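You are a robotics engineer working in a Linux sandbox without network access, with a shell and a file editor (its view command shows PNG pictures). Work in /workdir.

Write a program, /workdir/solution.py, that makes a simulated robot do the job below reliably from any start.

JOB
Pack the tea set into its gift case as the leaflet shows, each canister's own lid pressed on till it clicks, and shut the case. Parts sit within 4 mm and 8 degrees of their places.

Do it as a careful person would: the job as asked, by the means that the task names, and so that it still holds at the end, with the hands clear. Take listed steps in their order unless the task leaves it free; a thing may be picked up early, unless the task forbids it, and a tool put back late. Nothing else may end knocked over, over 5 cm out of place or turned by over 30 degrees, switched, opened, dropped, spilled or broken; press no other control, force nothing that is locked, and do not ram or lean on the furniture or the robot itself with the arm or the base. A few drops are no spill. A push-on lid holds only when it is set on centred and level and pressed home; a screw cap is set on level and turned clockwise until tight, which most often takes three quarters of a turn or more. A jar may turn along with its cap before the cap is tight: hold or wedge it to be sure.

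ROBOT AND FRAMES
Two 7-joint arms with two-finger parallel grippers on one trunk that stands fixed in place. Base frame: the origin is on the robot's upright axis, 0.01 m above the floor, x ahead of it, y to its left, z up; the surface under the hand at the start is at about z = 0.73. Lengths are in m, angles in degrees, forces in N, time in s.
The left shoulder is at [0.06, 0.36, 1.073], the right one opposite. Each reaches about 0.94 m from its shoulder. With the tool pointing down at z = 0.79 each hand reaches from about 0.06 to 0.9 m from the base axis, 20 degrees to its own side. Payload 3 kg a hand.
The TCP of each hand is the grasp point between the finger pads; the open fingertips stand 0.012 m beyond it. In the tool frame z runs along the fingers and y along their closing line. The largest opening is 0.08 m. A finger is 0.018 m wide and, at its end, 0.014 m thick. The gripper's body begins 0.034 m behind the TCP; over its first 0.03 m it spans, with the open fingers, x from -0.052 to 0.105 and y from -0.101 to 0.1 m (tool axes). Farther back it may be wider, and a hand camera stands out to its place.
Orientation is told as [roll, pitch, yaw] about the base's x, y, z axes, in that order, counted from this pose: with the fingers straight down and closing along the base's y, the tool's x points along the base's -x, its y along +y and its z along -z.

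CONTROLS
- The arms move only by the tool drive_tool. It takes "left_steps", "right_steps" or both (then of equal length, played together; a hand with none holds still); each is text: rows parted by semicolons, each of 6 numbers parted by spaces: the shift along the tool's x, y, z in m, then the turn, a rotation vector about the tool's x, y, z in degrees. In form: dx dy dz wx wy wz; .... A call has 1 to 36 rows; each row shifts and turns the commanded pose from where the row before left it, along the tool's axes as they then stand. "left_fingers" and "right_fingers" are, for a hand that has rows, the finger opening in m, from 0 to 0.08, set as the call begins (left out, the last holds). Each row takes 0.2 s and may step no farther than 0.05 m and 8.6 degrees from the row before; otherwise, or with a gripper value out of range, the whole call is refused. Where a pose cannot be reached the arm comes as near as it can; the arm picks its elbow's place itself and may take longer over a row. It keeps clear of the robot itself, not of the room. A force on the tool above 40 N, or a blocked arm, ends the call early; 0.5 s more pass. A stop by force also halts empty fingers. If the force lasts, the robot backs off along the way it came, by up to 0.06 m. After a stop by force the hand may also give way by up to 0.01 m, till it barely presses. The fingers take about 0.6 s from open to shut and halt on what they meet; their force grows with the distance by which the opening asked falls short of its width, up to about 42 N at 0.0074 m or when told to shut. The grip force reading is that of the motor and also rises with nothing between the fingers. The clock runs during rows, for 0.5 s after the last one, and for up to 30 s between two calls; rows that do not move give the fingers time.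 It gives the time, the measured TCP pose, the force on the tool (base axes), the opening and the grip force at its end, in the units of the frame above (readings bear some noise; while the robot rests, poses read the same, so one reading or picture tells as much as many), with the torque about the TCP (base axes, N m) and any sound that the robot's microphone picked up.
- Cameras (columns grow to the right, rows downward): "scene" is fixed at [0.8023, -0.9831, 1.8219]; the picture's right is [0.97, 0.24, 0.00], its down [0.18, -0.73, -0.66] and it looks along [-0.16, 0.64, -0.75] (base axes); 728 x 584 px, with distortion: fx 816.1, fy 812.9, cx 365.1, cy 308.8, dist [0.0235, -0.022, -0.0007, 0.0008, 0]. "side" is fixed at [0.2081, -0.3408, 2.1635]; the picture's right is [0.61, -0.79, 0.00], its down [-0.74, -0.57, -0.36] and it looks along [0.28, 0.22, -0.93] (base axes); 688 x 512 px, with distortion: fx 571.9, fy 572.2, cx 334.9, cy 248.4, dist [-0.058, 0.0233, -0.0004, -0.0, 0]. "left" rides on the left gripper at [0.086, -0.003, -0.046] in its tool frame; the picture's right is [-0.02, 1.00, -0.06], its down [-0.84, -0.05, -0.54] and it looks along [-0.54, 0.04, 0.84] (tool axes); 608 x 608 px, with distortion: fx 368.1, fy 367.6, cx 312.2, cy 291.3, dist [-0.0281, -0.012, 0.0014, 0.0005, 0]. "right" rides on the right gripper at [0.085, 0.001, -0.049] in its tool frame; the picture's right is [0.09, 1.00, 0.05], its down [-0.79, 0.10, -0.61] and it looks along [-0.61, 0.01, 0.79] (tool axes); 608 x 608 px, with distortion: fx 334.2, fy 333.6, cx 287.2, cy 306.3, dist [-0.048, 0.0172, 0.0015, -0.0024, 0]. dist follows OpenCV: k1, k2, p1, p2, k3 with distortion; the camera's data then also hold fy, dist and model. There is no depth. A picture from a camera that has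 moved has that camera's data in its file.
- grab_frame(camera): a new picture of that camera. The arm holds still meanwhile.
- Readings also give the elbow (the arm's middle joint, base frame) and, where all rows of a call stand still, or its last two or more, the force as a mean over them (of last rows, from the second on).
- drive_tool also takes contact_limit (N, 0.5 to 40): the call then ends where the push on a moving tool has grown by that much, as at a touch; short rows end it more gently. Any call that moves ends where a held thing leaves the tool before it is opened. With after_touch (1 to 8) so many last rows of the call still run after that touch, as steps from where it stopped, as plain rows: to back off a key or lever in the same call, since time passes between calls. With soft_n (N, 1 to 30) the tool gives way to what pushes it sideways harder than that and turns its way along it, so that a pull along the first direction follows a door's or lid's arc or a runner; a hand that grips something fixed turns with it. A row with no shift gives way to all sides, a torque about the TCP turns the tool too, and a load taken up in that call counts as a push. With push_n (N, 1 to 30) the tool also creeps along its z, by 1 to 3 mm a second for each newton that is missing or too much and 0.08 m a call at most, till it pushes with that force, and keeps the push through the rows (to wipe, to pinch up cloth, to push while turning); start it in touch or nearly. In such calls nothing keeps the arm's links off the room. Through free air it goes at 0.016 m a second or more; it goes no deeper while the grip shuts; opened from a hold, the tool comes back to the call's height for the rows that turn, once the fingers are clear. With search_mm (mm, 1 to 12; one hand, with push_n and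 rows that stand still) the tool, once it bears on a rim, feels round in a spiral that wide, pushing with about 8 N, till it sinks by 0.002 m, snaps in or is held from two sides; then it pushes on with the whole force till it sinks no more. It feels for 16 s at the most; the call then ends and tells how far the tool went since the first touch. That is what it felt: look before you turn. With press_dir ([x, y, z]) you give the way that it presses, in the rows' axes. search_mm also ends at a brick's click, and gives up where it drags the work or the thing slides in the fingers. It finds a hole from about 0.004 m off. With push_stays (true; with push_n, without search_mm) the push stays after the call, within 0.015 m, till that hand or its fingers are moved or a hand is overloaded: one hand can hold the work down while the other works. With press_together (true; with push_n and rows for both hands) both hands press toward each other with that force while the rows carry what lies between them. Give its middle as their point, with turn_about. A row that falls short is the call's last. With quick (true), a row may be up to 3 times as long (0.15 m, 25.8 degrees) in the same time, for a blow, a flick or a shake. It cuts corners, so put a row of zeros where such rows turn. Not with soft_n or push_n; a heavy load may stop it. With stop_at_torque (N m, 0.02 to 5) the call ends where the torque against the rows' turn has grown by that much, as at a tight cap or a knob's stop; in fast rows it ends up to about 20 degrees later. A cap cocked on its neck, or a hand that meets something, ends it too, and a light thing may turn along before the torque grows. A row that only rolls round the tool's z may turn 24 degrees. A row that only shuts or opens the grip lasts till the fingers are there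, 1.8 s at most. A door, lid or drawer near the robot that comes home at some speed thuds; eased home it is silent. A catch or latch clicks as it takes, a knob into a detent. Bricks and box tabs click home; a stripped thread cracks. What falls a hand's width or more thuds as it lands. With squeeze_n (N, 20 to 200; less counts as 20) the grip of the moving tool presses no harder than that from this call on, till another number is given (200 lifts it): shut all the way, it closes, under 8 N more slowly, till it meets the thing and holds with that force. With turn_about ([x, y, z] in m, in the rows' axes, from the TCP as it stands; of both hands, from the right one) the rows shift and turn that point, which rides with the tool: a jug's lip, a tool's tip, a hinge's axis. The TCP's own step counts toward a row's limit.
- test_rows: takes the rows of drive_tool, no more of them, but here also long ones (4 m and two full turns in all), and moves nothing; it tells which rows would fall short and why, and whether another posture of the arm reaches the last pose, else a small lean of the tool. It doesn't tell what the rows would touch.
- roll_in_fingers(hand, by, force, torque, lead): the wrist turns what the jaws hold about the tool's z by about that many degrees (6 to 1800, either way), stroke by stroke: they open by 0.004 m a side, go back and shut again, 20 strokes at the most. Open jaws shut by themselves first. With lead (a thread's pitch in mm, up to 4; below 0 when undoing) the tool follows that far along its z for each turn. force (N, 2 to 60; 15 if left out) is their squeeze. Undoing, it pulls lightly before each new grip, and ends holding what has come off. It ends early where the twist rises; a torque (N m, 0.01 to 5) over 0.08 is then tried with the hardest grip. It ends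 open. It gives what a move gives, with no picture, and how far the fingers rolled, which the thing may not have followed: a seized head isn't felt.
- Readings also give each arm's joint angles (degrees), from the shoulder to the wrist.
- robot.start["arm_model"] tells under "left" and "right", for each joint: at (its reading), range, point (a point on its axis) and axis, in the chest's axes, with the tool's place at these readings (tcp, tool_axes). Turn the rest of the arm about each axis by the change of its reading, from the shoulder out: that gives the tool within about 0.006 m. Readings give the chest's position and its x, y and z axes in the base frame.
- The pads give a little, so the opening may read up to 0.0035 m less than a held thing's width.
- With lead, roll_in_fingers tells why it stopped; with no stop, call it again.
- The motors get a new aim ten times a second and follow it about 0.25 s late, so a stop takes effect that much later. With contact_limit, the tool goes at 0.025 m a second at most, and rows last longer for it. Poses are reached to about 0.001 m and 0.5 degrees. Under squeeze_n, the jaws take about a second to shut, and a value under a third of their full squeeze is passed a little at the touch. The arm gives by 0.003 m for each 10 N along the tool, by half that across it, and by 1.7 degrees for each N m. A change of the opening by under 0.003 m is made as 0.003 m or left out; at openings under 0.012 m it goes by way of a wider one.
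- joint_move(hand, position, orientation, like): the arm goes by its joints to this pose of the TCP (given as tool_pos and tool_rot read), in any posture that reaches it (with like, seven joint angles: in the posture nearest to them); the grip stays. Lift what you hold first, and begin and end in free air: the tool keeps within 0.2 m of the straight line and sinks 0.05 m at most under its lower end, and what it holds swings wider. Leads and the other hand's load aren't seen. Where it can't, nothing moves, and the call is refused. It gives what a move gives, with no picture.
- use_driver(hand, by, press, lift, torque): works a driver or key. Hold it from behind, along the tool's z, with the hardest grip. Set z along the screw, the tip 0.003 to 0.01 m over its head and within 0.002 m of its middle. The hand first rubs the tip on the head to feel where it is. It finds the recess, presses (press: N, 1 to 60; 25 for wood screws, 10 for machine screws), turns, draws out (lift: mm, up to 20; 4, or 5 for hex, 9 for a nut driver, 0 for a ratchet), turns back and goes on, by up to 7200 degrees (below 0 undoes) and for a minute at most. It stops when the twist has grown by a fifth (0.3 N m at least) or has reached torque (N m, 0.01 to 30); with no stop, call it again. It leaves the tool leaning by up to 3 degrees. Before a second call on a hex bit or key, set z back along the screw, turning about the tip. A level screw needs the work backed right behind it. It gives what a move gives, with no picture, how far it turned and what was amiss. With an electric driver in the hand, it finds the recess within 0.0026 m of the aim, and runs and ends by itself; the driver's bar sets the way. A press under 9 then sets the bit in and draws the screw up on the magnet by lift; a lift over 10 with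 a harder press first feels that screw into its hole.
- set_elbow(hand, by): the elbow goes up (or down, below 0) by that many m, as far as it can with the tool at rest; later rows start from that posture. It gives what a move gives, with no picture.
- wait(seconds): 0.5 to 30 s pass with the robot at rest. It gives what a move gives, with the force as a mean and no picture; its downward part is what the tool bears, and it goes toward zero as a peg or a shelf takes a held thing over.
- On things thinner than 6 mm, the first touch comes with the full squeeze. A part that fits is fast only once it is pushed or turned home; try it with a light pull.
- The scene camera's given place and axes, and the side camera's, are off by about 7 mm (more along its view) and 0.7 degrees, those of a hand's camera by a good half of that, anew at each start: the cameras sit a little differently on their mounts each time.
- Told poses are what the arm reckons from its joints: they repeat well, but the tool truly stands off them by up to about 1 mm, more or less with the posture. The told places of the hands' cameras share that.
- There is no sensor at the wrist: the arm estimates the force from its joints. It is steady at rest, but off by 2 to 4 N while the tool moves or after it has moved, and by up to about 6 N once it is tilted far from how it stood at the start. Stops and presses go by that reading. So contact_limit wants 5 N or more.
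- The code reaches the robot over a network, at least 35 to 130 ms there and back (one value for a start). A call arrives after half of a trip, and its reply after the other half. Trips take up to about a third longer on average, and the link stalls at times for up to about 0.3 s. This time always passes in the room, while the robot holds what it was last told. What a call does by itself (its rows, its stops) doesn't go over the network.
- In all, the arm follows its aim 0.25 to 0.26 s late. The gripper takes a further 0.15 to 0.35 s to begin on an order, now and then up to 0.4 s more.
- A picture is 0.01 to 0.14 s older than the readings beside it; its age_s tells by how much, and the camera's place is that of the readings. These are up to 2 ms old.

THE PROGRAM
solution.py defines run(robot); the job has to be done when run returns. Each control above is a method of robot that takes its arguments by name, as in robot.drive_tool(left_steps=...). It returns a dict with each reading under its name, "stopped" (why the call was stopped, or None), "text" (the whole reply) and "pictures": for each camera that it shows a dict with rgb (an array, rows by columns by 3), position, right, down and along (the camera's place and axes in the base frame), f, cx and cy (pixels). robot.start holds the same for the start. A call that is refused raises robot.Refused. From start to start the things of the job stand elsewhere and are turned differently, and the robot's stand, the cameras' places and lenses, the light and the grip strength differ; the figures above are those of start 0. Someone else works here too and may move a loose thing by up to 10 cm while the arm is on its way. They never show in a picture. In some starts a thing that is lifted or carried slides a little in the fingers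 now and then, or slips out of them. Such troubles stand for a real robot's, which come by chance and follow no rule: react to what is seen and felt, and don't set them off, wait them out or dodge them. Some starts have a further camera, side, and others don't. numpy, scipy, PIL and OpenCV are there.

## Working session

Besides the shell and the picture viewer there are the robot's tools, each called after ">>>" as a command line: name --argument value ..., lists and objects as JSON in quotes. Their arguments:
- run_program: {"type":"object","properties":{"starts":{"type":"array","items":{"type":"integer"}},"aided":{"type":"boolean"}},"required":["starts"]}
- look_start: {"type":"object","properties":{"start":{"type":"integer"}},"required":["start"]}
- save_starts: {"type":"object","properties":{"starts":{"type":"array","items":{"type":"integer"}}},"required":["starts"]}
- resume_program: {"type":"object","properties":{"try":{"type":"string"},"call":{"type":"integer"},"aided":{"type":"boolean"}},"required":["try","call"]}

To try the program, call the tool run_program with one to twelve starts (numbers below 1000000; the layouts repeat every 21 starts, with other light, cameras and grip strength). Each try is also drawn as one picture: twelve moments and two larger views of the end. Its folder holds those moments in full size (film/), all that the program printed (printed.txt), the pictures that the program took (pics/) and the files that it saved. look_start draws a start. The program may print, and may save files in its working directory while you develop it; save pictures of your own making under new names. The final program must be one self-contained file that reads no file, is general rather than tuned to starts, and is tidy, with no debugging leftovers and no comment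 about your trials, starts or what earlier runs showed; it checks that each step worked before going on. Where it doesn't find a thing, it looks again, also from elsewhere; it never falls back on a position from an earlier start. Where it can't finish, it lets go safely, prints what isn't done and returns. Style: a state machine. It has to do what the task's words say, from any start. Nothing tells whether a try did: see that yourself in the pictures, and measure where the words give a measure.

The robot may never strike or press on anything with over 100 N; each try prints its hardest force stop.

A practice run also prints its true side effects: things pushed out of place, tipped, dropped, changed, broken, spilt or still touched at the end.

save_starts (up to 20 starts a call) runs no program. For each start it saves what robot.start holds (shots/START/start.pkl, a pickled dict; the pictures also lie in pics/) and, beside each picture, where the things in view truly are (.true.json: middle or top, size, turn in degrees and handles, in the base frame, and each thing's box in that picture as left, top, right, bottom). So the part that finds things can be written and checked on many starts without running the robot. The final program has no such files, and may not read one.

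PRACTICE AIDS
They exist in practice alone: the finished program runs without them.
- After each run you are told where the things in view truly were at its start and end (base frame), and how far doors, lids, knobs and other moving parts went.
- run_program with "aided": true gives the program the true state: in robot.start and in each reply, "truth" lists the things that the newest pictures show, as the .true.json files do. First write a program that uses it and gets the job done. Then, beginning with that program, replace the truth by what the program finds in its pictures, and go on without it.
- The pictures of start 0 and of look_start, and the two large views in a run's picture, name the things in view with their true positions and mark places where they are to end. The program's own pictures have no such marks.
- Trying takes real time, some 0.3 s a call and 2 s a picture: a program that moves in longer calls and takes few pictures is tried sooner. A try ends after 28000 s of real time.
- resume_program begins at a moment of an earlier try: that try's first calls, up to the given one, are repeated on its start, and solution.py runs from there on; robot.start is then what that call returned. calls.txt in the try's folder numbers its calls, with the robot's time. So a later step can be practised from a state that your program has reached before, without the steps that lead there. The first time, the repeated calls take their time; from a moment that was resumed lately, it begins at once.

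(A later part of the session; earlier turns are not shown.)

```bash
cd /workdir && cat src/00_head.py src/10_view.py src/30_parts.py
```

```text
"""Pack the tea set into its gift case and shut the case.

The hand cameras are calibrated on the wells of the case.  Every part is found
by fitting its outline to the pictures: on the table, in the fingers and in its
seat.  Moves are checked against a sphere model of the arm.  A state machine
(class Packer) takes the steps in the order of the leaflet.

Lengths are in metres and angles in degrees; tables of shapes are in mm at the
set's nominal size.
"""
import copy
import itertools
from collections import Counter

import cv2
import numpy as np
from scipy import ndimage
from scipy.optimize import least_squares, linear_sum_assignment
from scipy.spatial.distance import cdist
from scipy.spatial.transform import Rotation

MM = 1e-3
UP = np.array([0.0, 0.0, 1.0])
TOOL_DOWN = np.diag([-1.0, 1.0, -1.0])
TABLE_GUESS = 0.74


# ---------------------------------------------------------------- geometry

def unit(v):
    v = np.asarray(v, float)
    return v / np.maximum(np.linalg.norm(v, axis=-1, keepdims=True), 1e-12)


def length(v):
    return np.sqrt(np.einsum("...i,...i", v, v))


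def wrap(angle):
    return (angle + 180.0) % 360.0 - 180.0


def turn(axis, angle):
    """Rotation matrix about 'x', 'y' or 'z'."""
    return Rotation.from_euler(axis, angle, degrees=True).as_matrix()


def spin(rotvec):
    """Rotation matrix of a rotation vector in radians."""
    return Rotation.from_rotvec(rotvec).as_matrix()


def rotvec(matrix):
    return Rotation.from_matrix(matrix).as_rotvec()


def pose(position=(0, 0, 0), axes=np.eye(3)):
    frame = np.eye(4)
    frame[:3, :3], frame[:3, 3] = axes, position
    return frame


def tool_pose(position, yaw=0.0, pitch=0.0, roll=0.0):
    axes = Rotation.from_euler("xyz", [roll, pitch, yaw], degrees=True).as_matrix()
    return pose(position, axes @ TOOL_DOWN)


def shifted(frame, by):
    frame = np.array(frame)
    frame[..., :3, 3] += by
    return frame


def to_world(frame, points):
    return np.asarray(points, float) @ frame[:3, :3].T + frame[:3, 3]


def carried(frames, points):
    """The points as each of many frames carries them."""
    return points @ frames[:, :3, :3].transpose(0, 2, 1) + frames[:, None, :3, 3]


def to_local(frame, points):
    return (np.asarray(points, float) - frame[:3, 3]) @ frame[:3, :3]


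def heading(direction):
    return np.degrees(np.arctan2(direction[1], direction[0]))


def gap(a, b):
    """Distance and angle between two poses."""
    return length(a[:3, 3] - b[:3, 3]), np.degrees(length(rotvec(a[:3, :3].T @ b[:3, :3])))


def between(a, b, step, angle_step):
    """Evenly spaced poses after a, up to and including b."""
    distance, angle = gap(a, b)
    count = int(max(1, np.ceil(distance / step - 1e-6), np.ceil(angle / angle_step - 1e-6)))
    swing = rotvec(a[:3, :3].T @ b[:3, :3])
    return [pose(a[:3, 3] + t * (b[:3, 3] - a[:3, 3]), a[:3, :3] @ spin(t * swing))
            for t in np.arange(1, count + 1) / count]


def circle(count):
    angle = np.arange(count) * 2 * np.pi / count
    return np.stack([np.cos(angle), np.sin(angle), np.zeros(count)], axis=1)


def corners(low, high):
    return np.array(list(itertools.product(*zip(low, high))), float)


def box_distance(points, low, high):
    """Signed distance from points to a box along the axes."""
    beyond = np.maximum(low - points, points - high)
    deepest = np.maximum(np.maximum(beyond[..., 0], beyond[..., 1]), beyond[..., -1])
    return length(np.maximum(beyond, 0)) + np.minimum(deepest, 0)


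def softened(residuals, scale):
    """Residuals whose squares sum to a Cauchy loss, so that outliers count little."""
    return np.sign(residuals) * scale * np.sqrt(np.log1p((residuals / scale) ** 2))
# ---------------------------------------------------------------- pictures

def camera_pose(picture):
    u, _, vt = np.linalg.svd(np.stack([picture["right"], picture["down"], picture["along"]], axis=1))
    return pose(picture["position"], u @ vt)


class Mount:
    """Where a camera sits on its hand: as told, and the correction found for that."""

    def __init__(self, picture, tool):
        self.told = np.linalg.inv(tool) @ camera_pose(picture)
        self.correction = np.zeros(6)
        self.table_colour = None

    def aimed(self, target, distance, yaw, pitch):
        """Tool pose that shows the target in the part of the picture free of the fingers."""
        sight = unit(self.told[:3, 2] - 0.2 * self.told[:3, 1])
        tool = tool_pose(target, yaw, pitch)
        return shifted(tool, -tool[:3, :3] @ (self.told[:3, 3] + distance * sight))


class View:
    """One picture of a hand camera with its geometry."""

    def __init__(self, picture, mount, opening):
        self.rgb = np.asarray(picture["rgb"])[..., :3].astype(np.float32)
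        self.size = np.array(self.rgb.shape[1::-1])
        self.focal = np.array([picture["f"], picture.get("fy", picture["f"])])
        self.middle = np.array([picture["cx"], picture["cy"]])
        self.lens = np.array(picture.get("dist", np.zeros(5)), float)
        self.told = camera_pose(picture)
        self.mount = mount
        self.tool = self.told @ np.linalg.inv(mount.told)
        self.adjust(mount.correction)
        self.open_area = self._outside_gripper(opening)
        self.lifted = 16 * np.sqrt(self.rgb + 12)
        self.faint = max(1.5, 2.5 * float(np.median(np.sqrt(gradient_tensor(self.lifted)[1]))))
        self._fields = {}

    def adjust(self, correction):
        self.frame = self.told @ pose(correction[:3], spin(correction[3:]))
        self.eye = self.frame[:3, 3]

    def project(self, points):
        local = to_local(self.frame, points)
        depth = np.maximum(local[..., 2], 1e-4)
        x, y = np.clip(local[..., 0] / depth, -1.5, 1.5), np.clip(local[..., 1] / depth, -1.5, 1.5)
        k1, k2, p1, p2, k3 = self.lens
        rr = np.minimum(x * x + y * y, 2.4)
        gain = 1 + rr * (k1 + rr * (k2 + rr * k3))
        bent = np.stack([x * gain + 2 * p1 * x * y + p2 * (rr + 2 * x * x),
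                         y * gain + 2 * p2 * x * y + p1 * (rr + 2 * y * y)], axis=-1)
        return bent * self.focal + self.middle

    def normals(self, points, tangents):
        """Pixels of points on a curve, and the curve's normals in the picture."""
        pixels = self.project(points)
        along = unit(self.project(points + 0.2 * MM * tangents) - pixels)
        return pixels, np.stack([-along[:, 1], along[:, 0]], axis=1)

    def blank(self, image, solid):
        """Set the image to zero where it shows the convex solid with these corners."""
        points = np.vstack([solid + t * (solid[:, None] - solid) for t in (0.3, 0.5)]).reshape(-1, 3)
        points = points[to_local(self.frame, points)[:, 2] > 0]
        if len(points):
            cv2.fillConvexPoly(image, cv2.convexHull(np.round(self.project(points)).astype(np.int32)), 0)

    def _outside_gripper(self, opening):
        area = np.ones(self.rgb.shape[:2], np.uint8)
        half = opening / 2 / MM
        solids = [corners((-20, -104, -60), (21, 104, -33))]
        for side in (1, -1):
            tip = corners((-10, half - 1, -7), (10, half + 16, 13))
            root = corners((-11, half + 11, -40), (11, half + 27, -21))
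            neck = np.vstack([corners((-10, half + 6, -7), (10, half + 16, -5)), root])
            solids += [tip * (1, side, 1), neck * (1, side, 1)]
        for solid in solids:
            self.blank(area, to_world(self.tool, solid * MM))
        margin = 7 if self.mount.correction.any() else 25
        return cv2.erode(area, np.ones((margin, margin), np.uint8))

    def shows(self, pixels):
        """Which pixels lie in the picture and clear of the hand's own gripper."""
        inside = ((pixels > 4) & (pixels < self.size - 5)).all(axis=-1)
        at = np.clip(np.round(pixels), 0, self.size - 1).astype(int)
        return inside & (self.open_area[at[..., 1], at[..., 0]] > 0)

    def edge_field(self, blur=0):
        """Direction and clearness of the edge at each pixel, as in edge_field."""
        if blur not in self._fields:
            self._fields[blur] = (cv2.GaussianBlur(self.edge_field(), (0, 0), blur) if blur
                                  else edge_field(self.lifted, self.faint))
        return self._fields[blur]

    def yellowness(self):
        return self.rgb[..., :2].mean(axis=2) - self.rgb[..., 2]


def sample(image, pixels):
    """The image's values at a list or a grid of pixels."""
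    grid = np.asarray(pixels, np.float32)
    if grid.size == 0:
        return np.zeros(grid.shape[:-1] + image.shape[2:], np.float32)
    if grid.ndim == 2:
        return sample(image, grid[None])[0]
    return cv2.remap(image, grid, None, cv2.INTER_LINEAR, borderMode=cv2.BORDER_REPLICATE)


def gradient_tensor(image):
    """The squared colour gradient at each pixel: as a vector at twice its angle, and its size."""
    smooth = cv2.GaussianBlur(image, (0, 0), 0.7)
    across, down = (cv2.Sobel(smooth, cv2.CV_32F, dx, 1 - dx, scale=1 / 8) for dx in (1, 0))
    add = np.ones((1, 3), np.float32)
    xx, yy, xy = (cv2.transform(a * b, add) for a, b in ((across, across), (down, down), (across, down)))
    return cv2.merge([xx - yy, 2 * xy]), xx + yy


def doubled(normals):
    """Unit vectors at twice their angle."""
    x, y = normals.T
    return np.stack([x * x - y * y, 2 * x * y], axis=1)


def edge_field(image, faint):
    """Edge normals at twice their angle, of length near 1 on a clear edge and near 0 beside it."""
    squared, energy = gradient_tensor(image)
    nearby = cv2.dilate(energy, np.ones((3, 3), np.uint8))
    return squared / (0.5 * energy + 0.5 * nearby + faint ** 2)[..., None]


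PROFILE_STEP = 0.25


def slopes(image, pixels, normals, reach):
    """Offsets along the normals, and the image's slope at each of them."""
    count = int(np.ceil(reach / PROFILE_STEP))
    offsets = np.arange(-count - 6, count + 7) * PROFILE_STEP
    line = pixels[:, None] + normals[:, None] * offsets[None, :, None]
    aside = normals[:, None, ::-1] * (1, -1)
    values = sum(sample(image, line + k * aside) for k in (-1, 0, 1)) / 3
    slope = ndimage.gaussian_filter1d(values, 0.6 / PROFILE_STEP, axis=1, order=1) / PROFILE_STEP
    return offsets[6:-6], slope[:, 6:-6]


def peaks(offsets, response):
    """Offset and height of the best peak in each row; height 0 where there is none."""
    left, mid, right = response[:, :-2], response[:, 1:-1], response[:, 2:]
    is_peak = (mid >= left) & (mid > right)
    worth = np.where(is_peak, mid, 0) * np.exp(-0.5 * (offsets[1:-1] / offsets[-1]) ** 2)
    at = np.arange(len(response)), worth.argmax(axis=1)
    bend = np.minimum(left[at] - 2 * mid[at] + right[at], -1e-9)
    fine = np.clip(0.5 * (left[at] - right[at]) / bend, -1, 1)
    return offsets[1:-1][at[1]] + PROFILE_STEP * fine, np.where(is_peak[at], mid[at], 0)


def flat_grid(low, high, step, height):
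    """Points of a level plane; the first index runs along x, the second along y."""
    x, y = np.meshgrid(np.arange(low[0], high[0], step), np.arange(low[1], high[1], step), indexing="ij")
    return np.stack([x, y, np.full_like(x, height)], axis=-1)
# ---------------------------------------------------------------- the parts
# A part's frame lies in the middle of its foot, with z up and the teapot's spout along x.

class Shape:
    """A turned body.

    profile: rows of radius, height and how clearly an edge shows there, from the foot up.
    tubes: bent rods on the body, as rows of x, z and radius.
    top: the height and radii of the circles by which it is looked for.
    discs: the room that it takes, as rows of radius, lower and upper height.
    """

    def __init__(self, profile, top, discs=None, tubes=()):
        self.profile = np.array(profile, float)
        self.top = top
        self.radius, self.height = self.profile[:, :2].max(axis=0)
        self.discs = discs or [(self.radius, 0, self.height)]
        self.side = self.profile[:self.profile[:, 1].argmax() + 1]
        rods = [np.linspace(a, b, 5)[1:4] for tube in tubes for a, b in zip(tube, tube[1:])]
        self.rods = np.insert(np.reshape(rods, (-1, 3)), 1, 0, axis=1)
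        self.span = max([self.radius, *(np.abs(self.rods[:, 0]) + self.rods[:, 3])])
        self.rod_ways = unit(np.repeat(self.rods[2::3, :3] - self.rods[::3, :3], 3, axis=0))

    def radius_at(self, height):
        return np.interp(height, self.side[:, 1], self.side[:, 0], left=-1, right=-1)

    def blocks(self, eye, points, margin):
        """Whether the body, grown by the margin, stands between the eye and each point."""
        rays = unit(eye - points)
        nearest = ((UP * self.height / 2 - points) * rays).sum(axis=1)
        span = np.hypot(self.radius, self.height / 2)
        steps = np.maximum(nearest[:, None] + np.linspace(-span, span, 28), 1.5)
        way = points[:, None] + rays[:, None] * steps[..., None]
        level = np.clip(way[..., 2], 0, self.height)
        inside = (length(way[..., :2]) < self.radius_at(level) + margin) & (
            np.abs(way[..., 2] - self.height / 2) < self.height / 2 + margin)
        return inside.any(axis=1)

    def outline(self, eye):
        """The edges that show from the eye: points, directions and weights."""
        radius, height, crease = self.profile.T
        ring = circle(48)
        rise, spread = np.diff(height), np.diff(radius)
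        offset = spread * (eye[2] - height[:-1]) + rise * radius[:-1]
        facing = rise[:, None] * (ring @ eye) > offset[:, None]
        points, ways, weights = [], [], []
        for k in range(1, len(radius) - 1):
            limb = facing[k - 1] != facing[k]
            shaded = height[k] <= 4 < eye[2]
            weight = np.maximum(limb * (0.3 if shaded else 1.0), crease[k] * (facing[k - 1] & facing[k]))
            points.append(ring * radius[k] + UP * height[k])
            ways.append(np.cross(UP, ring))
            weights.append(weight)
        for k in np.flatnonzero((np.abs(offset) < rise * length(eye[:2])) & (rise > 1.5)):
            count = int(np.ceil(np.hypot(rise[k], spread[k]) * length(unit(eye)[:2]) / 3))
            t = (np.arange(count)[:, None] + 0.5) / count
            for side in (1, -1):
                angle = np.arctan2(eye[1], eye[0]) + side * np.arccos(offset[k] / (rise[k] * length(eye[:2])))
                out = np.array([np.cos(angle), np.sin(angle), 0])
                run = out * spread[k] + UP * rise[k]
                points.append(out * radius[k] + UP * height[k] + t * run)
                ways.append(np.tile(unit(run), (count, 1)))
                weights.append(np.ones(count))
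        for side in (1, -1):
            centres = self.rods[:, :3]
            points.append(centres + side * self.rods[:, 3:] * unit(np.cross(self.rod_ways, eye - centres)))
            ways.append(self.rod_ways)
            weights.append(0.7 * (length(np.cross(self.rod_ways, unit(eye - centres))) > 0.5))
        points, ways, weights = np.vstack(points), np.vstack(ways), np.concatenate(weights)
        keep = weights > 0
        keep[keep] = ~self.blocks(eye, points[keep], -0.4)
        return points[keep], ways[keep], weights[keep]


SHAPES = {
    "teapot": Shape([(0, 0, 0), (24, 0, 0), (29, 5, 0), (32, 11, 0), (33.3, 18, 0), (33.2, 26, 0), (30.5, 32, 0),
                     (27, 38, 0), (22, 43, 0), (22, 47, 0.6), (19.2, 47, 1), (0, 47, 0)], (47, (19.2, 22)),
                    discs=[(33.3, 0, 31), (28, 31, 39), (23, 39, 47)],
                    tubes=[[(-33, 33.5, 3.4), (-44, 36, 3.4), (-52.5, 32.7, 3.4), (-55.2, 24, 3.4),
                            (-52.7, 15.7, 3.4), (-46, 12.5, 3.4), (-35, 12.5, 3.4)],
                           [(36, 22, 6.5), (43.3, 25.5, 6), (47.9, 34.5, 4.8), (52.5, 43.5, 3.6)]]),
    "clay lid": Shape([(0, 0, 0), (17.5, 0, 0), (17.5, 6, 0), (23, 6, 0), (23, 9.5, 1), (6, 12, 0), (6.7, 22.5, 0),
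                       (4.8, 24.6, 0), (0, 24.6, 0)], (9.5, (23,)), discs=[(23, 0, 11), (7, 11, 24.6)]),
    "beaker": Shape([(0, 0, 0), (25.5, 0, 0.5), (26.3, 43, 0), (26.6, 54, 1), (23.5, 54, 1), (0, 54, 0)],
                    (54, (23.5, 26.6))),
    "strainer": Shape([(0, 0, 0), (17, 0, 0.5), (22.5, 18, 0), (27.8, 18, 0), (28, 27, 1), (20.2, 27, 1), (0, 27, 0)],
                      (27, (20.2, 28))),
    "cup": Shape([(0, 0, 0), (16.8, 0, 0), (20.4, 6, 0), (23.5, 38, 0), (23.9, 40, 1), (0, 40, 0)], (40, (23.7,))),
    "canister": Shape([(0, 0, 0), (21.6, 0, 0.5), (21.8, 47.5, 0.4), (18.6, 47.5, 0), (18.4, 56.5, 0),
                       (17.4, 58, 0.5), (0, 58, 0)], (57.5, (17.9,))),
    "lid": Shape([(0, 0, 0), (19.2, 0, 1), (21.7, 0, 0.5), (21.8, 14.5, 0), (21.3, 15.5, 0.6), (0, 16, 0)],
                 (15.5, (21.5,))),
}


class Part:
    def __init__(self, kind, frame, mm):
        self.kind, self.shape, self.frame, self.mm = kind, SHAPES[kind], frame, mm
        self.colour = None
        self.packed = False

    def __str__(self):
        return f"{self.colour} {self.kind}" if self.colour else self.kind

    @property
    def foot(self):
        return self.frame[:3, 3]

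    @property
    def middle(self):
        return self.at(UP * self.shape.height / 2)

    @property
    def crown(self):
        """The middle of the rim or top by which it is seen best."""
        return self.at(UP * self.shape.top[0])

    @property
    def lowest(self):
        """The height of the body's lowest point."""
        radius, height, _ = self.shape.profile.T
        return self.foot[2] + (height * self.frame[2, 2] - radius * length(self.frame[2, :2])).min() * self.mm

    @property
    def tilt(self):
        return np.degrees(np.arccos(np.clip(self.frame[2, 2], -1, 1)))

    def at(self, points):
        return to_world(self.frame, np.asarray(points, float) * self.mm)

    def local(self, points):
        return to_local(self.frame, points) / self.mm

    def moved(self, frame):
        other = Part(self.kind, frame, self.mm)
        other.colour = self.colour
        return other

    def placed(self, middle, axes):
        """The part with its middle at a point, turned to these axes."""
        return self.moved(pose(middle - axes[:, 2] * self.shape.height / 2 * self.mm, axes))

    def distance(self, points, body=True):
        """Roughly the signed distance from the points to the part, or only to the rods on its body."""
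        local = self.local(points)
        flat = np.stack([length(local[..., :2]), local[..., 2]], axis=-1)
        distances = [box_distance(flat, (-radius, low), (radius, high)) + (0 if body else np.inf)
                     for radius, low, high in self.shape.discs]
        distances += [length(local - rod[:3]) - rod[3] - 2 for rod in self.shape.rods[1::3]]
        return np.min(distances, axis=0) * self.mm

    def solids(self, margin):
        """Corners of convex solids that cover the part."""
        for radius, low, high in self.shape.discs:
            yield self.at(np.vstack([circle(12) * (radius + margin) + UP * z for z in (low - margin, high + margin)]))
        for side in (1, -1):
            rods = self.shape.rods[side * self.shape.rods[:, 0] > 0, :3]
            if len(rods):
                yield self.at(corners(rods.min(axis=0) - 6 - margin, rods.max(axis=0) + 6 + margin))

    def colour_spots(self, eye):
        """Points at which the eye sees the part's own colour."""
        ring = circle(24)
        if self.tilt > 20:
            return self.middle + ring * 5 * MM
        if self.kind == "canister":
            near_side = ring[ring @ unit(self.local(eye) * (1, 1, 0)) > 0.5] * self.shape.radius
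            points = np.vstack([near_side + UP * z for z in (20, 32, 42)])
            return self.at(points[:len(points) * (length(unit(self.local(eye))[:2]) > 0.3)])
        return self.at(np.vstack([ring * radius for radius in (5, 11)]) + UP * self.shape.height)

    def hides(self, eye, points):
        eye, points = self.local(eye), self.local(points)
        rays = unit(eye - points)
        near = length(np.cross(UP * self.shape.height / 2 - points, rays)) < 65
        hidden = np.zeros(len(points), bool)
        if near.any():
            hidden[near] = self.shape.blocks(eye, points[near], 1.0)
            to_rods = self.shape.rods[:, :3] - points[near, None]
            hidden[near] |= ((length(np.cross(to_rods, rays[near, None])) < self.shape.rods[:, 3] + 2)
                             & ((to_rods * rays[near, None]).sum(axis=2) > 0)).any(axis=1)
        return hidden

    def edges(self, view, hidden):
        """The part's outline as far as the view shows it, and the share of the whole that this is."""
        points, ways, weights = self.shape.outline(self.local(view.eye))
        points, ways = self.at(points), ways @ self.frame[:3, :3].T
        seen = view.shows(view.project(points))
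        if seen.any():
            seen[seen] = ~hidden(view.eye, points[seen])
        return points[seen], ways[seen], weights[seen], weights[seen].sum() / weights.sum()


def outline_match(part, views, hidden, shifts=np.zeros((1, 3)), blur=0):
    """How much of the part's outline, moved by each shift, lies on edges of the views, and how much of it shows."""
    total, count = np.zeros(len(shifts)), 0.0
    for view in views:
        points, ways, weights, share = part.edges(view, hidden)
        if share > 0.15:
            pixels, normals = view.normals(points, ways)
            moves = view.project(part.middle + shifts) - view.project(part.middle)
            field = sample(view.edge_field(blur), pixels.astype(np.float32) + moves.astype(np.float32)[:, None])
            total += field.reshape(len(shifts), -1) @ (doubled(normals) * weights[:, None]).astype(np.float32).ravel()
            count += weights.sum()
    return total, count


def outline_scores(*arguments):
    """The share of the outline that matches, as in outline_match."""
    total, count = outline_match(*arguments)
    return total / (count + 8)


def slide_to_outline(part, views, hidden, axes, reach, step):
    """Move the part along two axes to where its outline matches best."""
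    steps = np.arange(-reach, reach + step / 2, step)
    shifts = np.array([a * axes[0] + b * axes[1] for a in steps for b in steps])
    pixels = max(step * view.focal[0] / length(view.eye - part.foot) for view in views)
    part.frame = shifted(part.frame, shifts[outline_scores(part, views, hidden, shifts, round(pixels / 2)).argmax()])


def fit_outline(part, views, hidden, freedom, axes=np.eye(3), reaches=(4, 2.5, 1.5)):
    """Fit the part's pose to the edges of the views; returns the share of its outline that agrees.

    freedom: the expected errors along (m) and about (degrees) the axes; 0 holds one fixed.
    """
    start, middle = part.frame, part.at(UP * part.shape.height * 0.7)
    spread = np.concatenate([freedom[:3], np.radians(freedom[3:])])

    def frame_of(x):
        motion = pose(middle + axes @ (x * spread)[:3], spin(axes @ (x * spread)[3:]))
        return motion @ shifted(start, -middle)

    def misses(x):
        frame = frame_of(x)
        return np.concatenate([((view.project(to_world(frame, local)) - pixels) * normals).sum(axis=1)
                               for view, local, pixels, normals in matches])

    x = np.zeros(6)
    for reach in reaches:
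        matches, trust, expected = [], [], 8.0
        for view in views:
            points, ways, weights, share = part.edges(view, hidden)
            if share > 0.15:
                pixels, normals = view.normals(points, ways)
                offsets, slope = slopes(view.lifted, pixels, normals, reach)
                offset, strength = peaks(offsets, length(slope))
                matches.append((view, to_local(part.frame, points), pixels + normals * offset[:, None], normals))
                trust.append(weights * strength ** 2 / (strength ** 2 + view.faint ** 2))
                expected += weights.sum()
        if not matches:
            return 0.0
        trust = np.concatenate(trust)
        x = least_squares(lambda x: np.concatenate([np.sqrt(trust) * softened(misses(x), 0.4 * reach) / 1.5, x]),
                          x, method="lm", max_nfev=60).x
        part.frame = frame_of(x)
    return trust @ (np.abs(misses(x)) < 1.2) / expected


def nothing_hides(_, points):
    return np.zeros(len(points), bool)
```

```bash
cd /workdir && cat src/40_search.py src/80_worker.py
```

```text
# ---------------------------------------------------------------- finding things

# Typical tints (see tint) of the parts, and of the floors of their wells.
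PART_TINTS = {
    "cup": {"green": (-0.02, -0.54), "white": (0.27, -0.4)},
    "canister": {"blue": (-0.19, 0.24), "black": (0.0, 0.0), "red": (0.75, -0.2)},
    "lid": {"blue": (-0.26, 0.1), "black": (0.27, -0.32), "red": (1.35, -0.3)},
}
FLOOR_TINTS = {
    "cup": {"green": (0.07, -0.49), "white": (0.31, -0.35)},
    "canister": {"blue": (0.0, 0.08), "black": (0.3, -0.3), "red": (1.2, -0.37)},
}
# Radius and height of a ring on which the colour of the clay shows.
CLAY_RINGS = {"teapot": (27, 38), "clay lid": (16, 11)}


class Sight:
    """A level piece of plane as one view shows it: an image with rows along x and columns along y."""

    def __init__(self, view, grid, case):
        coarse = cv2.resize(grid, None, fx=0.25, fy=0.25, interpolation=cv2.INTER_LINEAR)
        rays = view.eye - coarse
        sharpness = np.minimum(1, 0.2 * rays[..., 2] ** 2 / length(rays) ** 4) ** 0.5
        layers = np.dstack([view.project(coarse), sharpness * ~case.hides(view.eye, coarse)]).astype(np.float32)
        layers = cv2.resize(np.pad(layers, ((0, 1), (0, 1), (0, 0)), "edge"), None, fx=4, fy=4)
        layers = layers[:grid.shape[0], :grid.shape[1]]
        self.pixels = np.ascontiguousarray(layers[..., :2])
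        self.weight = layers[..., 2] * view.shows(self.pixels)


def chroma(rgb):
    """Red and blue against green, as logarithms."""
    return np.log((rgb[..., ::2] + 6) / (rgb[..., 1:2] + 6))


def learn_table_colour(case, views):
    """Note for each camera what the table round the case looks like."""
    around = (case.at(circle(60)[:, None] * np.array([[200], [230], [260]]) + UP * CASE_BOX[0, 2])).reshape(-1, 3)
    for mount in dict.fromkeys(view.mount for view in views):
        colours = []
        for view in views:
            pixels = view.project(around)
            if view.mount is mount:
                colours.append(sample(view.rgb, pixels[view.shows(pixels) & ~case.hides(view.eye, around)]))
        colours = chroma(np.vstack(colours))
        blueness = colours[:, 1] - colours[:, 0]
        mount.table_colour = np.median(colours[blueness >= np.percentile(blueness, 40)], axis=0)


def tint(spots, views, hidden):
    """The colour, against that of the table, at the points that spots(eye) gives; None if unseen."""
    colours = []
    for view in views:
        points = spots(view.eye)
        pixels = view.project(points)
        seen = view.shows(pixels) & ~hidden(view.eye, points)
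        colours.append(chroma(sample(view.rgb, pixels[seen])) - view.mount.table_colour)
    colours = np.vstack(colours)
    return np.median(colours, axis=0) if len(colours) else None


def name_colours(tints, names, typical):
    """Share the colour names out among the tints, each name once."""
    cost = [[0.5 if found is None else length(found - typical[name]) ** 2 for name in names] for found in tints]
    return [names[k] for k in linear_sum_assignment(np.reshape(cost, (len(tints), len(names))))[1]]


def find_circles(views, case, area, height, radii, count):
    """The places in a level plane where the views best agree on circles of these radii."""
    step = 0.002
    grid = flat_grid(*area, step, height)
    edges, weights = np.zeros(grid.shape[:2] + (2,), np.float32), np.zeros(grid.shape[:2], np.float32)
    for view in views:
        sight = Sight(view, grid, case)
        edges += edge_field(sample(view.lifted, sight.pixels), view.faint) * sight.weight[..., None]
        weights += sight.weight
    x, y, _ = np.moveaxis(flat_grid((-18, -18), (19, 19), 1.0, 0.0) * step, -1, 0)
    ring = sum(np.exp(-((np.hypot(x, y) - radius) / step) ** 2) for radius in radii)
    ring, angle = ring / ring.sum(), 2 * np.arctan2(x, y)
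    score = (cv2.filter2D(edges[..., 0], -1, ring * np.cos(angle))
             + cv2.filter2D(edges[..., 1], -1, ring * np.sin(angle))) / (cv2.filter2D(weights, -1, ring) + 0.5)
    best = (score == ndimage.maximum_filter(score, 15)) & (score > 0.08)
    return grid[best][np.argsort(-score[best])[:count]]


def best_views(part, views, hidden, count=6):
    """The views that show the part largest and most completely."""
    points = part.at(circle(8) * part.shape.radius + UP * part.shape.top[0])
    worth = [(view.shows(view.project(points)) & ~hidden(view.eye, points)).mean() ** 2
             / length(view.eye - part.foot) for view in views]
    return [views[k] for k in np.argsort(worth)[::-1][:count] if worth[k] > 0.5]


def turn_teapot(part, views, hidden):
    """Turn the teapot about its axis till its spout and handle lie where the views show them."""
    frames = [part.frame @ pose(axes=turn("z", angle)) for angle in range(0, 360, 2)]
    rods = np.array([part.moved(frame).at(part.shape.rods[:, :3]) for frame in frames])
    clay = sum(np.clip((chroma(sample(view.rgb, view.project(rods))) - view.mount.table_colour) @ (1, -1), 0.2, 0.7)
               .mean(axis=1) for view in views)
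    likely = np.flatnonzero(clay == ndimage.maximum_filter1d(clay, 15, mode="wrap"))
    trials = [part.moved(frames[k - back]) for k in likely[np.argsort(-clay[likely])[:3]] for back in (0, 90)]
    for trial in trials:
        fit_outline(trial, views, hidden, [0.001, 0.001, 0, 0, 0, 5], reaches=(2.5, 1.5))
    part.frame = max(trials, key=lambda trial: outline_scores(trial, views, hidden)[0]).frame


def standing_candidates(kind, count, views, case, area):
    """Possible parts of this kind that stand on the table, each with its score."""
    height, radii = SHAPES[kind].top
    for top in find_circles(views, case, area, case.table + height * case.mm, np.array(radii) * case.mm, count):
        part = Part(kind, pose([*top[:2], case.table]), case.mm)
        showing = best_views(part, views, case.hides)
        if not showing or case.base_distance(part.foot) < 0.015:
            continue
        if kind in CLAY_RINGS:
            radius, z = CLAY_RINGS[kind]
            colour = tint(lambda eye: part.at(circle(24) * radius + UP * z), showing, case.hides)
            if colour is None or colour[0] < 0.3:
                continue
        fit_outline(part, showing, case.hides, [0.002, 0.002, 0.0005, 0, 0, 0], reaches=(2.5, 1.5))
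        if kind == "teapot":
            turn_teapot(part, showing, case.hides)
        yield outline_scores(part, showing, case.hides)[0], part


def find_standing(kinds, views, case, known=(), area=WORK_AREA):
    """Parts of the listed kinds that stand on the table, apart from those known."""
    wanted = list(kinds)
    candidates = [candidate for kind in dict.fromkeys(wanted)
                  for candidate in standing_candidates(kind, wanted.count(kind) + len(known) + 8, views, case, area)]
    found = []
    for score, part in sorted(candidates, key=lambda candidate: -candidate[0]):
        apart = all(length((part.foot - other.foot)[:2]) > 0.8 * (part.shape.radius + other.shape.radius) * case.mm
                    for other in [*known, *found])
        if score > 0.36 and apart and part.kind in wanted:
            wanted.remove(part.kind)
            found.append(part)
    return found


def still_shows(part, views, hidden):
    """Whether the part is where it was, as far as the views tell."""
    showing, trial = best_views(part, views, hidden), part.moved(part.frame)
    fit_outline(trial, showing, hidden, [0.001, 0.001, 0.0005, 0, 0, 0], reaches=(2, 1.5))
    return not showing or outline_scores(trial, showing, hidden)[0] > 0.33


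def attitudes(step):
    """Axes that point z in all directions, about so many degrees apart."""
    return [turn("z", yaw) @ turn("y", tilt) for tilt in np.arange(0, 181, step)
            for yaw in np.linspace(0, 360, max(1, round(360 / step * np.sin(np.radians(tilt)))), endpoint=False)]


def fit_freely(part, views, scene, reaches=(6, 4, 2.5, 1.5)):
    """Fit the part's place and tilt to views from several sides."""
    for reach in reaches:
        agreeing = fit_outline(part, views, scene.hides, [0.004] * 3 + [12, 12, 5 * (part.kind == "teapot")],
                               part.frame[:3, :3], (reach,))
    return agreeing


def rough_poses(model, spot, views, scene, angle, reach, step):
    """The model near the spot, in each attitude where it matches best; the best matches first."""
    shifts = np.array(list(itertools.product(np.arange(-reach, reach + step / 2, step), repeat=3)))
    showing, poses = best_views(model.placed(spot, np.eye(3)), views, scene.case.behind_lid, 4), []
    for axes in attitudes(angle):
        part = model.placed(spot, axes)
        possible = shifts[part.lowest + shifts[:, 2] > scene.case.table - step]
        if len(possible):
            scores = outline_scores(part, showing, nothing_hides, possible, round(step / MM))
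            poses.append((scores.max(), model.placed(spot + possible[scores.argmax()], axes)))
    return [part for _, part in sorted(poses, key=lambda found: -found[0]) if not scene.crowds(part, 0.008)]


def find_fallen(kind, views, scene, spots, feet):
    """Poses in which a part of this kind might lie near one of the spots, or stand at one of the feet."""
    model = Part(kind, pose(), scene.case.mm)
    guesses = [part for part in map(model.moved, map(pose, feet)) if not scene.crowds(part, 0.008)]
    for spot in spots:
        rough = rough_poses(model, spot, views, scene, 22.5, 0.024, 0.004)[:8]
        if rough:
            middle = np.median([part.middle for part in rough], axis=0)
            guesses += rough + rough_poses(model, middle, views, scene, 9, 0.01, 0.002)[:12]
    for part in guesses:
        fit_freely(part, views, scene, (4, 2.5, 1.5))
        if kind == "teapot":
            turn_teapot(part, views, scene.hides)
    return [part for part in guesses if not scene.crowds(part, 0.003)]


class Background:
    """The edges of the wells and of the known parts, and which of them the views fail to show."""

    def __init__(self, views, scene):
        self.views, self.scene, self.edges = views, scene, []
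        for view in views:
            rims, along = scene.case.well_rims()
            seen = view.shows(view.project(rims)) & ~scene.hides(view.eye, rims)
            outlines = [part.edges(view, scene.without(part).hides)[:3] for part in scene.parts]
            points, ways, weights = map(np.concatenate, zip((rims[seen], along[seen], np.ones(seen.sum())), *outlines))
            pixels, normals = view.normals(points, ways)
            match = np.max([(sample(view.edge_field(), pixels + normals * offset) * doubled(normals)).sum(axis=1)
                            for offset in np.linspace(-1.5, 1.5, 5)], axis=0)
            self.edges.append((view.eye, points, weights * (0.5 - match)))

    def evidence(self, part):
        """What speaks for a further part in this pose, less what speaks against it."""
        total, count = outline_match(part, self.views, self.scene.hides)
        screened = sum(lack[part.hides(eye, points)].sum() for eye, points, lack in self.edges)
        return total[0] - 0.3 * count + min(screened, 0.3 * screened)

    def gaps(self):
        """Places over the case where something seems to screen the known edges, the clearest first."""
        grid = self.scene.case.at(np.stack([flat_grid(*CASE_BOX[:, :2], 6, z) for z in range(8, 70, 8)]))
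        score = 0
        for eye, points, lack in self.edges:
            cones = np.cos(0.02 / length(grid - eye))[..., None]
            score += np.array([(rays @ unit(points - eye).T > cone) @ lack for rays, cone in zip(unit(grid - eye), cones)])
        best = (score == ndimage.maximum_filter(score, 9)) & (score > 10)
        return list(grid[best][np.argsort(-score[best])])


def odd_spots(views, scene):
    """Places on the table where the views show edges that nothing known accounts for, the clearest first."""
    grid = flat_grid(*WORK_AREA, 0.004, scene.case.table + 0.015)
    on_table = scene.room.inset(grid) > 0.02
    total, count = 0.0, 0.3
    for view in views:
        free = view.open_area.copy()
        for solid in known_solids(scene.case, scene.parts):
            view.blank(free, solid)
        sight = Sight(view, grid, scene.case)
        weight = np.sqrt(sight.weight) * sample(cv2.erode(free, np.ones((5, 5))), sight.pixels) * on_table
        weight[weight > 0] *= ~scene.room.hides(view.eye, grid[weight > 0])
        total += weight * (sample(cv2.dilate(length(view.edge_field()), np.ones((4, 4))), sight.pixels) > 0.6)
        count += weight
    score = ndimage.gaussian_filter(total / count, 4)
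    best = (score == ndimage.maximum_filter(score, 17)) & (score > 0.1)
    return list(grid[best][np.argsort(-score[best])])


class Room:
    """The table top, and whatever stands on it or beside it that is not part of the set."""

    LOW, HIGH, STEP = np.array([0.1, -0.9]), np.array([1.3, 1.1]), 0.005
    LEVELS = np.arange(0, 0.37, 0.02)

    def __init__(self, views, case, parts):
        self.table = case.table
        grid = flat_grid(self.LOW, self.HIGH, self.STEP, self.table)
        labels = [table_labels(view, case, parts) for view in views]
        votes = np.array([self._votes(view, label, grid) for view, label in zip(views, labels)])
        self._fit_edges(grid, votes.sum(axis=0) > 0)
        covered = ~(votes > 0).any(axis=0) & (self.inset(grid) > 0.01)
        solid = ndimage.binary_erosion(covered & (votes < 0).any(axis=0), iterations=2)
        solid = ndimage.binary_dilation(solid, np.ones((3, 3)), iterations=3, mask=covered)
        large = ndimage.binary_propagation(ndimage.binary_erosion(solid, iterations=10), mask=solid)
        ceiling = np.where(large, self.LEVELS[-2], 0.06)
        inner = self.inset(grid) > 0.03
        unseen = ((votes != 0).sum(axis=0) < 2) & inner & ~large & (case.base_distance(grid) > 0.02)
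        self.strays = patch_middles(grid, solid & ~large & inner)
        self.doubts = self.strays + patch_middles(grid, ndimage.binary_erosion(unseen, iterations=5))
        layers = []
        for level in self.LEVELS:
            solid = solid & (level < ceiling)
            for view, label in zip(views, labels):
                solid[solid] = self._votes(view, label, grid[solid] + UP * level) <= 0
            layers.append(solid)
        filled = np.dstack(layers[:1] + layers[:-1])
        self.heights = filled.sum(axis=2) * 0.02
        self.field = (ndimage.distance_transform_edt(~filled, (self.STEP, self.STEP, self.LEVELS[1]))
                      - 0.8 * self.STEP).astype(np.float32)

    @staticmethod
    def _votes(view, labels, points):
        pixels = view.project(points)
        at = np.clip(np.round(pixels), 0, view.size - 1).astype(int)
        return labels[at[..., 1], at[..., 0]] * view.shows(pixels)

    def _fit_edges(self, grid, bare):
        patches, _ = ndimage.label(ndimage.binary_opening(bare, iterations=2))
        large = np.bincount(patches.ravel()) > 0.01 / self.STEP ** 2
        top = grid[large[patches] & (patches > 0)]
        yaw = (cv2.minAreaRect(top[:, :2].astype(np.float32))[2] + 45) % 90 - 45
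        along = top @ turn("z", yaw)
        self.frame = pose(turn("z", yaw) @ (along.min(axis=0) + along.max(axis=0)) / 2, turn("z", yaw))
        self.half = np.ptp(along, axis=0)[:2] / 2

    def inset(self, points):
        """How far the points lie within the table's edges."""
        return (self.half - np.abs(to_local(self.frame, points)[..., :2])).min(axis=-1)

    def hides(self, eye, points):
        return np.any([self.distance(points + t * (eye - points)) < 0.008 for t in np.linspace(0, 0.9, 12) ** 2], axis=0)

    def distance(self, points):
        """Distance to the things on the table and to the walls along its far and left edges."""
        index = (points - (*self.LOW, self.table)) / (self.STEP, self.STEP, self.LEVELS[1])
        things = ndimage.map_coordinates(self.field, index.reshape(-1, 3).T, order=1, mode="nearest")
        above = np.maximum(0, points[..., 2] - self.table - self.LEVELS[-1])
        walls = (self.half - to_local(self.frame, points)[..., :2]).min(axis=-1)
        return np.minimum(np.hypot(things.reshape(above.shape), above), walls)


def patch_middles(grid, mask):
    """The middles of the mask's patches, the largest first."""
    patches, count = ndimage.label(mask)
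    cells = [grid[patches == k + 1] for k in range(count)]
    return [patch.mean(axis=0) for patch in sorted(cells, key=len, reverse=True)]


def known_solids(case, parts):
    """Corners of convex solids that cover the case and the parts, with a margin."""
    yield case.at(corners(*CASE_BOX + [[-4], [4]]))
    for box in (LID_BOX, LID_TAB):
        yield to_world(case.lid_frame(), corners(*box + [[-6], [6]]) * case.mm)
    for part in parts:
        yield from part.solids(4)


def table_labels(view, case, parts):
    """For each pixel: 1 on bare table, 0 on the case and the known parts, -1 on anything else."""
    red, blue = np.moveaxis(chroma(cv2.GaussianBlur(view.rgb, (0, 0), 1.5)) - view.mount.table_colour, -1, 0)
    limit = max(0.18, 0.42 * np.ptp(view.mount.table_colour))
    labels = np.where((np.abs(red - blue) < limit) & (np.abs(red + blue) < 0.25), 1, -1).astype(np.int8)
    for solid in known_solids(case, parts):
        view.blank(labels, solid)
    return labels
# ---------------------------------------------------------------- looking round

# Poses of the left hand for a view over the whole table: x, y, z, yaw, pitch.  The right hand mirrors them.
SURVEY = [(0.40, 0.30, 1.16, 0, 20), (0.50, 0.36, 1.16, 85, 0), (0.68, 0.32, 1.15, 15, 0),
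          (0.80, 0.29, 1.14, -120, 12), (0.66, 0.05, 1.15, -20, 0), (0.42, 0.05, 1.16, 0, 20)]
TEA_SET = ["teapot", "beaker", "clay lid", "strainer"] + ["cup"] * 6 + ["canister"] * 3 + ["lid"] * 3
CASE_SIGHT = (0, -20, 0)


def lacking(parts):
    """The kinds of the set's parts that are not among these."""
    return list((Counter(TEA_SET) - Counter(part.kind for part in parts)).elements())


class Surveyor:
    """Moves the hands about and keeps the scene up to date."""

    def __init__(self, robot):
        self.link = Link(robot)
        self.hands = [Hand(self.link, name) for name in ("left", "right")]
        self.scene = None

    def travel(self, hand, target, joints):
        """Bring the hand to a pose in free air, with the other one resting."""
        for other in self.hands:
            if other is not hand and target is not hand.rest_pose:
                self.rest(other)
        route = find_route(self.scene, hand, hand.joints, joints) if self.scene else [joints]
        if route is None:
            legs = [find_route(self.scene, hand, *ends)
                    for ends in ((hand.joints, hand.rest_joints), (hand.rest_joints, joints))]
            if None in legs:
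                raise Trouble(f"no free way for the {hand.name} arm")
            route = legs[0] + legs[1]
        for tool, posture in zip([*hand.arm.forward(np.array(route))[0][:-1], target], route):
            stopped = hand.swing(tool, posture)
            if stopped:
                raise Trouble(f"the {hand.name} arm was stopped: {stopped}")

    def rest(self, hand):
        distance, angle = gap(hand.tool, hand.rest_pose)
        if distance > 0.01 or angle > 5:
            self.travel(hand, hand.rest_pose, hand.rest_joints)

    def look_at(self, hand, target, distances, yaw, pitch=0):
        """A list with one view of the target, or an empty one if the hand can't get a sight of it."""
        stand = viewpoint(self.scene, hand, target, distances, yaw, pitch)
        if stand is None:
            return []
        self.travel(hand, *stand)
        return [hand.look()]

    def look_round(self, hand, target, distance, facing):
        """Views of the target from both sides, from the front and from above."""
        views = []
        for yaw, farther, pitch in ((-90, 0, 0), (0, -0.04, 15), (90, 0, 0), (180, 0.1, 30)):
            views += self.look_at(hand, target, distance + farther + np.array([0, 0.06, 0.12, 0.2]), facing + yaw, pitch)
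        return views

    def look_closely(self, target):
        """Views of a place from several sides, by the hand that is nearer or else by both."""
        case, views = self.scene.case, []
        for hand in sorted(self.hands, key=lambda hand: length(hand.arm.shoulder - target)):
            if len(views) < 3:
                facing = case.yaw + 90 if case.under(target) else heading(target - hand.arm.shoulder)
                views += self.look_round(hand, target, 0.2, facing)
        return views

    def nearest_hand(self, point):
        return min(self.hands, key=lambda hand: length(hand.arm.shoulder - point))

    def overview(self, swivel=0):
        views = []
        for hand in self.hands:
            poses = np.array([tool_pose((x, hand.side * y, z), hand.side * (yaw + swivel), pitch)
                              for x, y, z, yaw, pitch in SURVEY])
            postures, reached = hand.arm.natural(poses)
            for tool, joints in zip(poses[reached], postures[reached]):
                if not self.scene or self.scene.clearance(hand, joints[None], 0.08)[0] > 0.01:
                    self.travel(hand, tool, joints)
                    views.append(hand.look())
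        return views

    def first_look(self):
        """Find the case, calibrate both cameras on it and map the table; returns the views taken."""
        for hand in self.hands:
            hand.follow([shifted(hand.tool, UP * max(0.0, 1.15 - hand.tool[2, 3]))], step=0.04, fingers=0.08)
        for hand in sorted(self.hands, key=lambda hand: -hand.side * hand.tool[1, 3]):
            self.rest(hand)
        views = []
        for swivel in (0, -30, 30):
            views += self.overview(swivel)
            case = find_case(views, TABLE_GUESS - CASE_BOX[0, 2] * MM)
            if case and calibrate(case, views) > 0.4:
                break
        else:
            raise Trouble("the open case is nowhere to be seen")
        case.lid_angle = measure_lid(case, views, np.arange(85, 135, 0.5))
        learn_table_colour(case, views)
        self.scene = Scene(self.hands, case, Room(views, case, []))
        return self.study_case(views, 0.3)

    def locate_case(self, views, held=()):
        """Fit the case to the views, where it was or else anywhere; returns whether they show it."""
        scene = self.scene

        def fit_from(guess):
            trial = scene.with_case_at(guess.frame)
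            return refit_case(trial.case, views, trial.but(parts=[*trial.parts, *held]).parts_hide)

        frame = fit_from(scene.case)
        if frame is None:
            guess = find_case(views, scene.case.state[2], scene.case.state[4:])
            frame = guess and fit_from(guess)
        if frame is not None:
            scene.move_case(frame)
        return frame is not None

    def second_look(self):
        """Look over the table anew and find the case again; returns the views taken."""
        views = []
        for swivel in (0, -30, 30):
            views += self.overview(swivel)
            if self.locate_case(views):
                return views
        raise Trouble("the open case is nowhere to be seen")

    def study_case(self, views, distance):
        """Add views of the case from all sides, and fit the case and the cameras' mounts to them all."""
        scene = self.scene
        for hand in sorted(self.hands, key=lambda hand: -gap(hand.tool, hand.rest_pose)[0]):
            views = views + self.look_round(hand, scene.case.at(CASE_SIGHT), distance, scene.case.yaw + 90)
        if not self.locate_case(views):
            raise Trouble("the wells of the case don't show as they should")
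        case = copy.copy(scene.case)
        if sum(part.packed for part in scene.parts) < 8:
            calibrate(case, views, scene.parts_hide)
        case.lid_angle = measure_lid(case, views, case.lid_angle + np.arange(-3, 3, 0.2))
        scene.move_case(case.frame)
        scene.case = case
        for part in scene.parts:
            part.mm = case.mm
        return views

    def find_parts(self, views):
        """Find the parts and map the room, looking again from elsewhere while some are missing."""
        scene, case, visited = self.scene, self.scene.case, []
        for _ in range(5):
            scene.parts = find_standing(TEA_SET, views, case)
            scene.room = Room(views, case, scene.parts)
            spots = [spot for spot in scene.room.doubts if all(length(spot - other) > 0.06 for other in visited)]
            if not lacking(scene.parts):
                return
            for spot in spots[:2]:
                visited.append(spot)
                hand = self.nearest_hand(spot)
                for aside in (-70, 70):
                    views += self.look_at(hand, spot, (0.25, 0.35, 0.45), heading(spot - hand.arm.shoulder) + aside)
        self.search(views)
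        scene.room = Room(views, case, scene.parts)

    def search(self, views):
        """Look closely wherever a missing part might stand or lie, till none is missing."""
        scene, visited = self.scene, []
        while lacking(scene.parts):
            case, odd = scene.case, odd_spots(views, scene)
            standing = [part.middle for part in find_standing(lacking(scene.parts), views, case, scene.parts)]
            spots = [*odd[:1], *standing, case.at(CASE_SIGHT), *odd[1:3], *Room(views, case, scene.parts).doubts[:5], *odd[3:]]
            spots = [spot for spot in spots if all(length(spot - other) > 0.03 for other in visited)]
            if not spots or len(visited) > 14:
                raise Trouble(f"a {lacking(scene.parts)[0]} is nowhere to be seen")
            close = self.look_closely(spots[0])
            views += close
            if not self.identify(close, spots[0]):
                visited.append(spots[0])

    def identify(self, views, place):
        """Add to the scene the missing part that the views show at a place on the table or in the case, and return it."""
        scene = self.scene
        in_case = scene.case.under(place) and self.locate_case(views)
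        known, spots, feet = Background(views, scene), [np.append(place[:2], scene.case.table + 0.02)], []
        if in_case:
            spots, feet = known.gaps()[:3], scene.case.well_floors()
        parts = [part for kind in dict.fromkeys(lacking(scene.parts))
                 for part in find_fallen(kind, views, scene, spots, feet)]
        part = max(parts, key=known.evidence, default=None)
        if not part or known.evidence(part) < 30:
            return None
        scene.settle(part)
        scene.parts.append(part)
        return part
```

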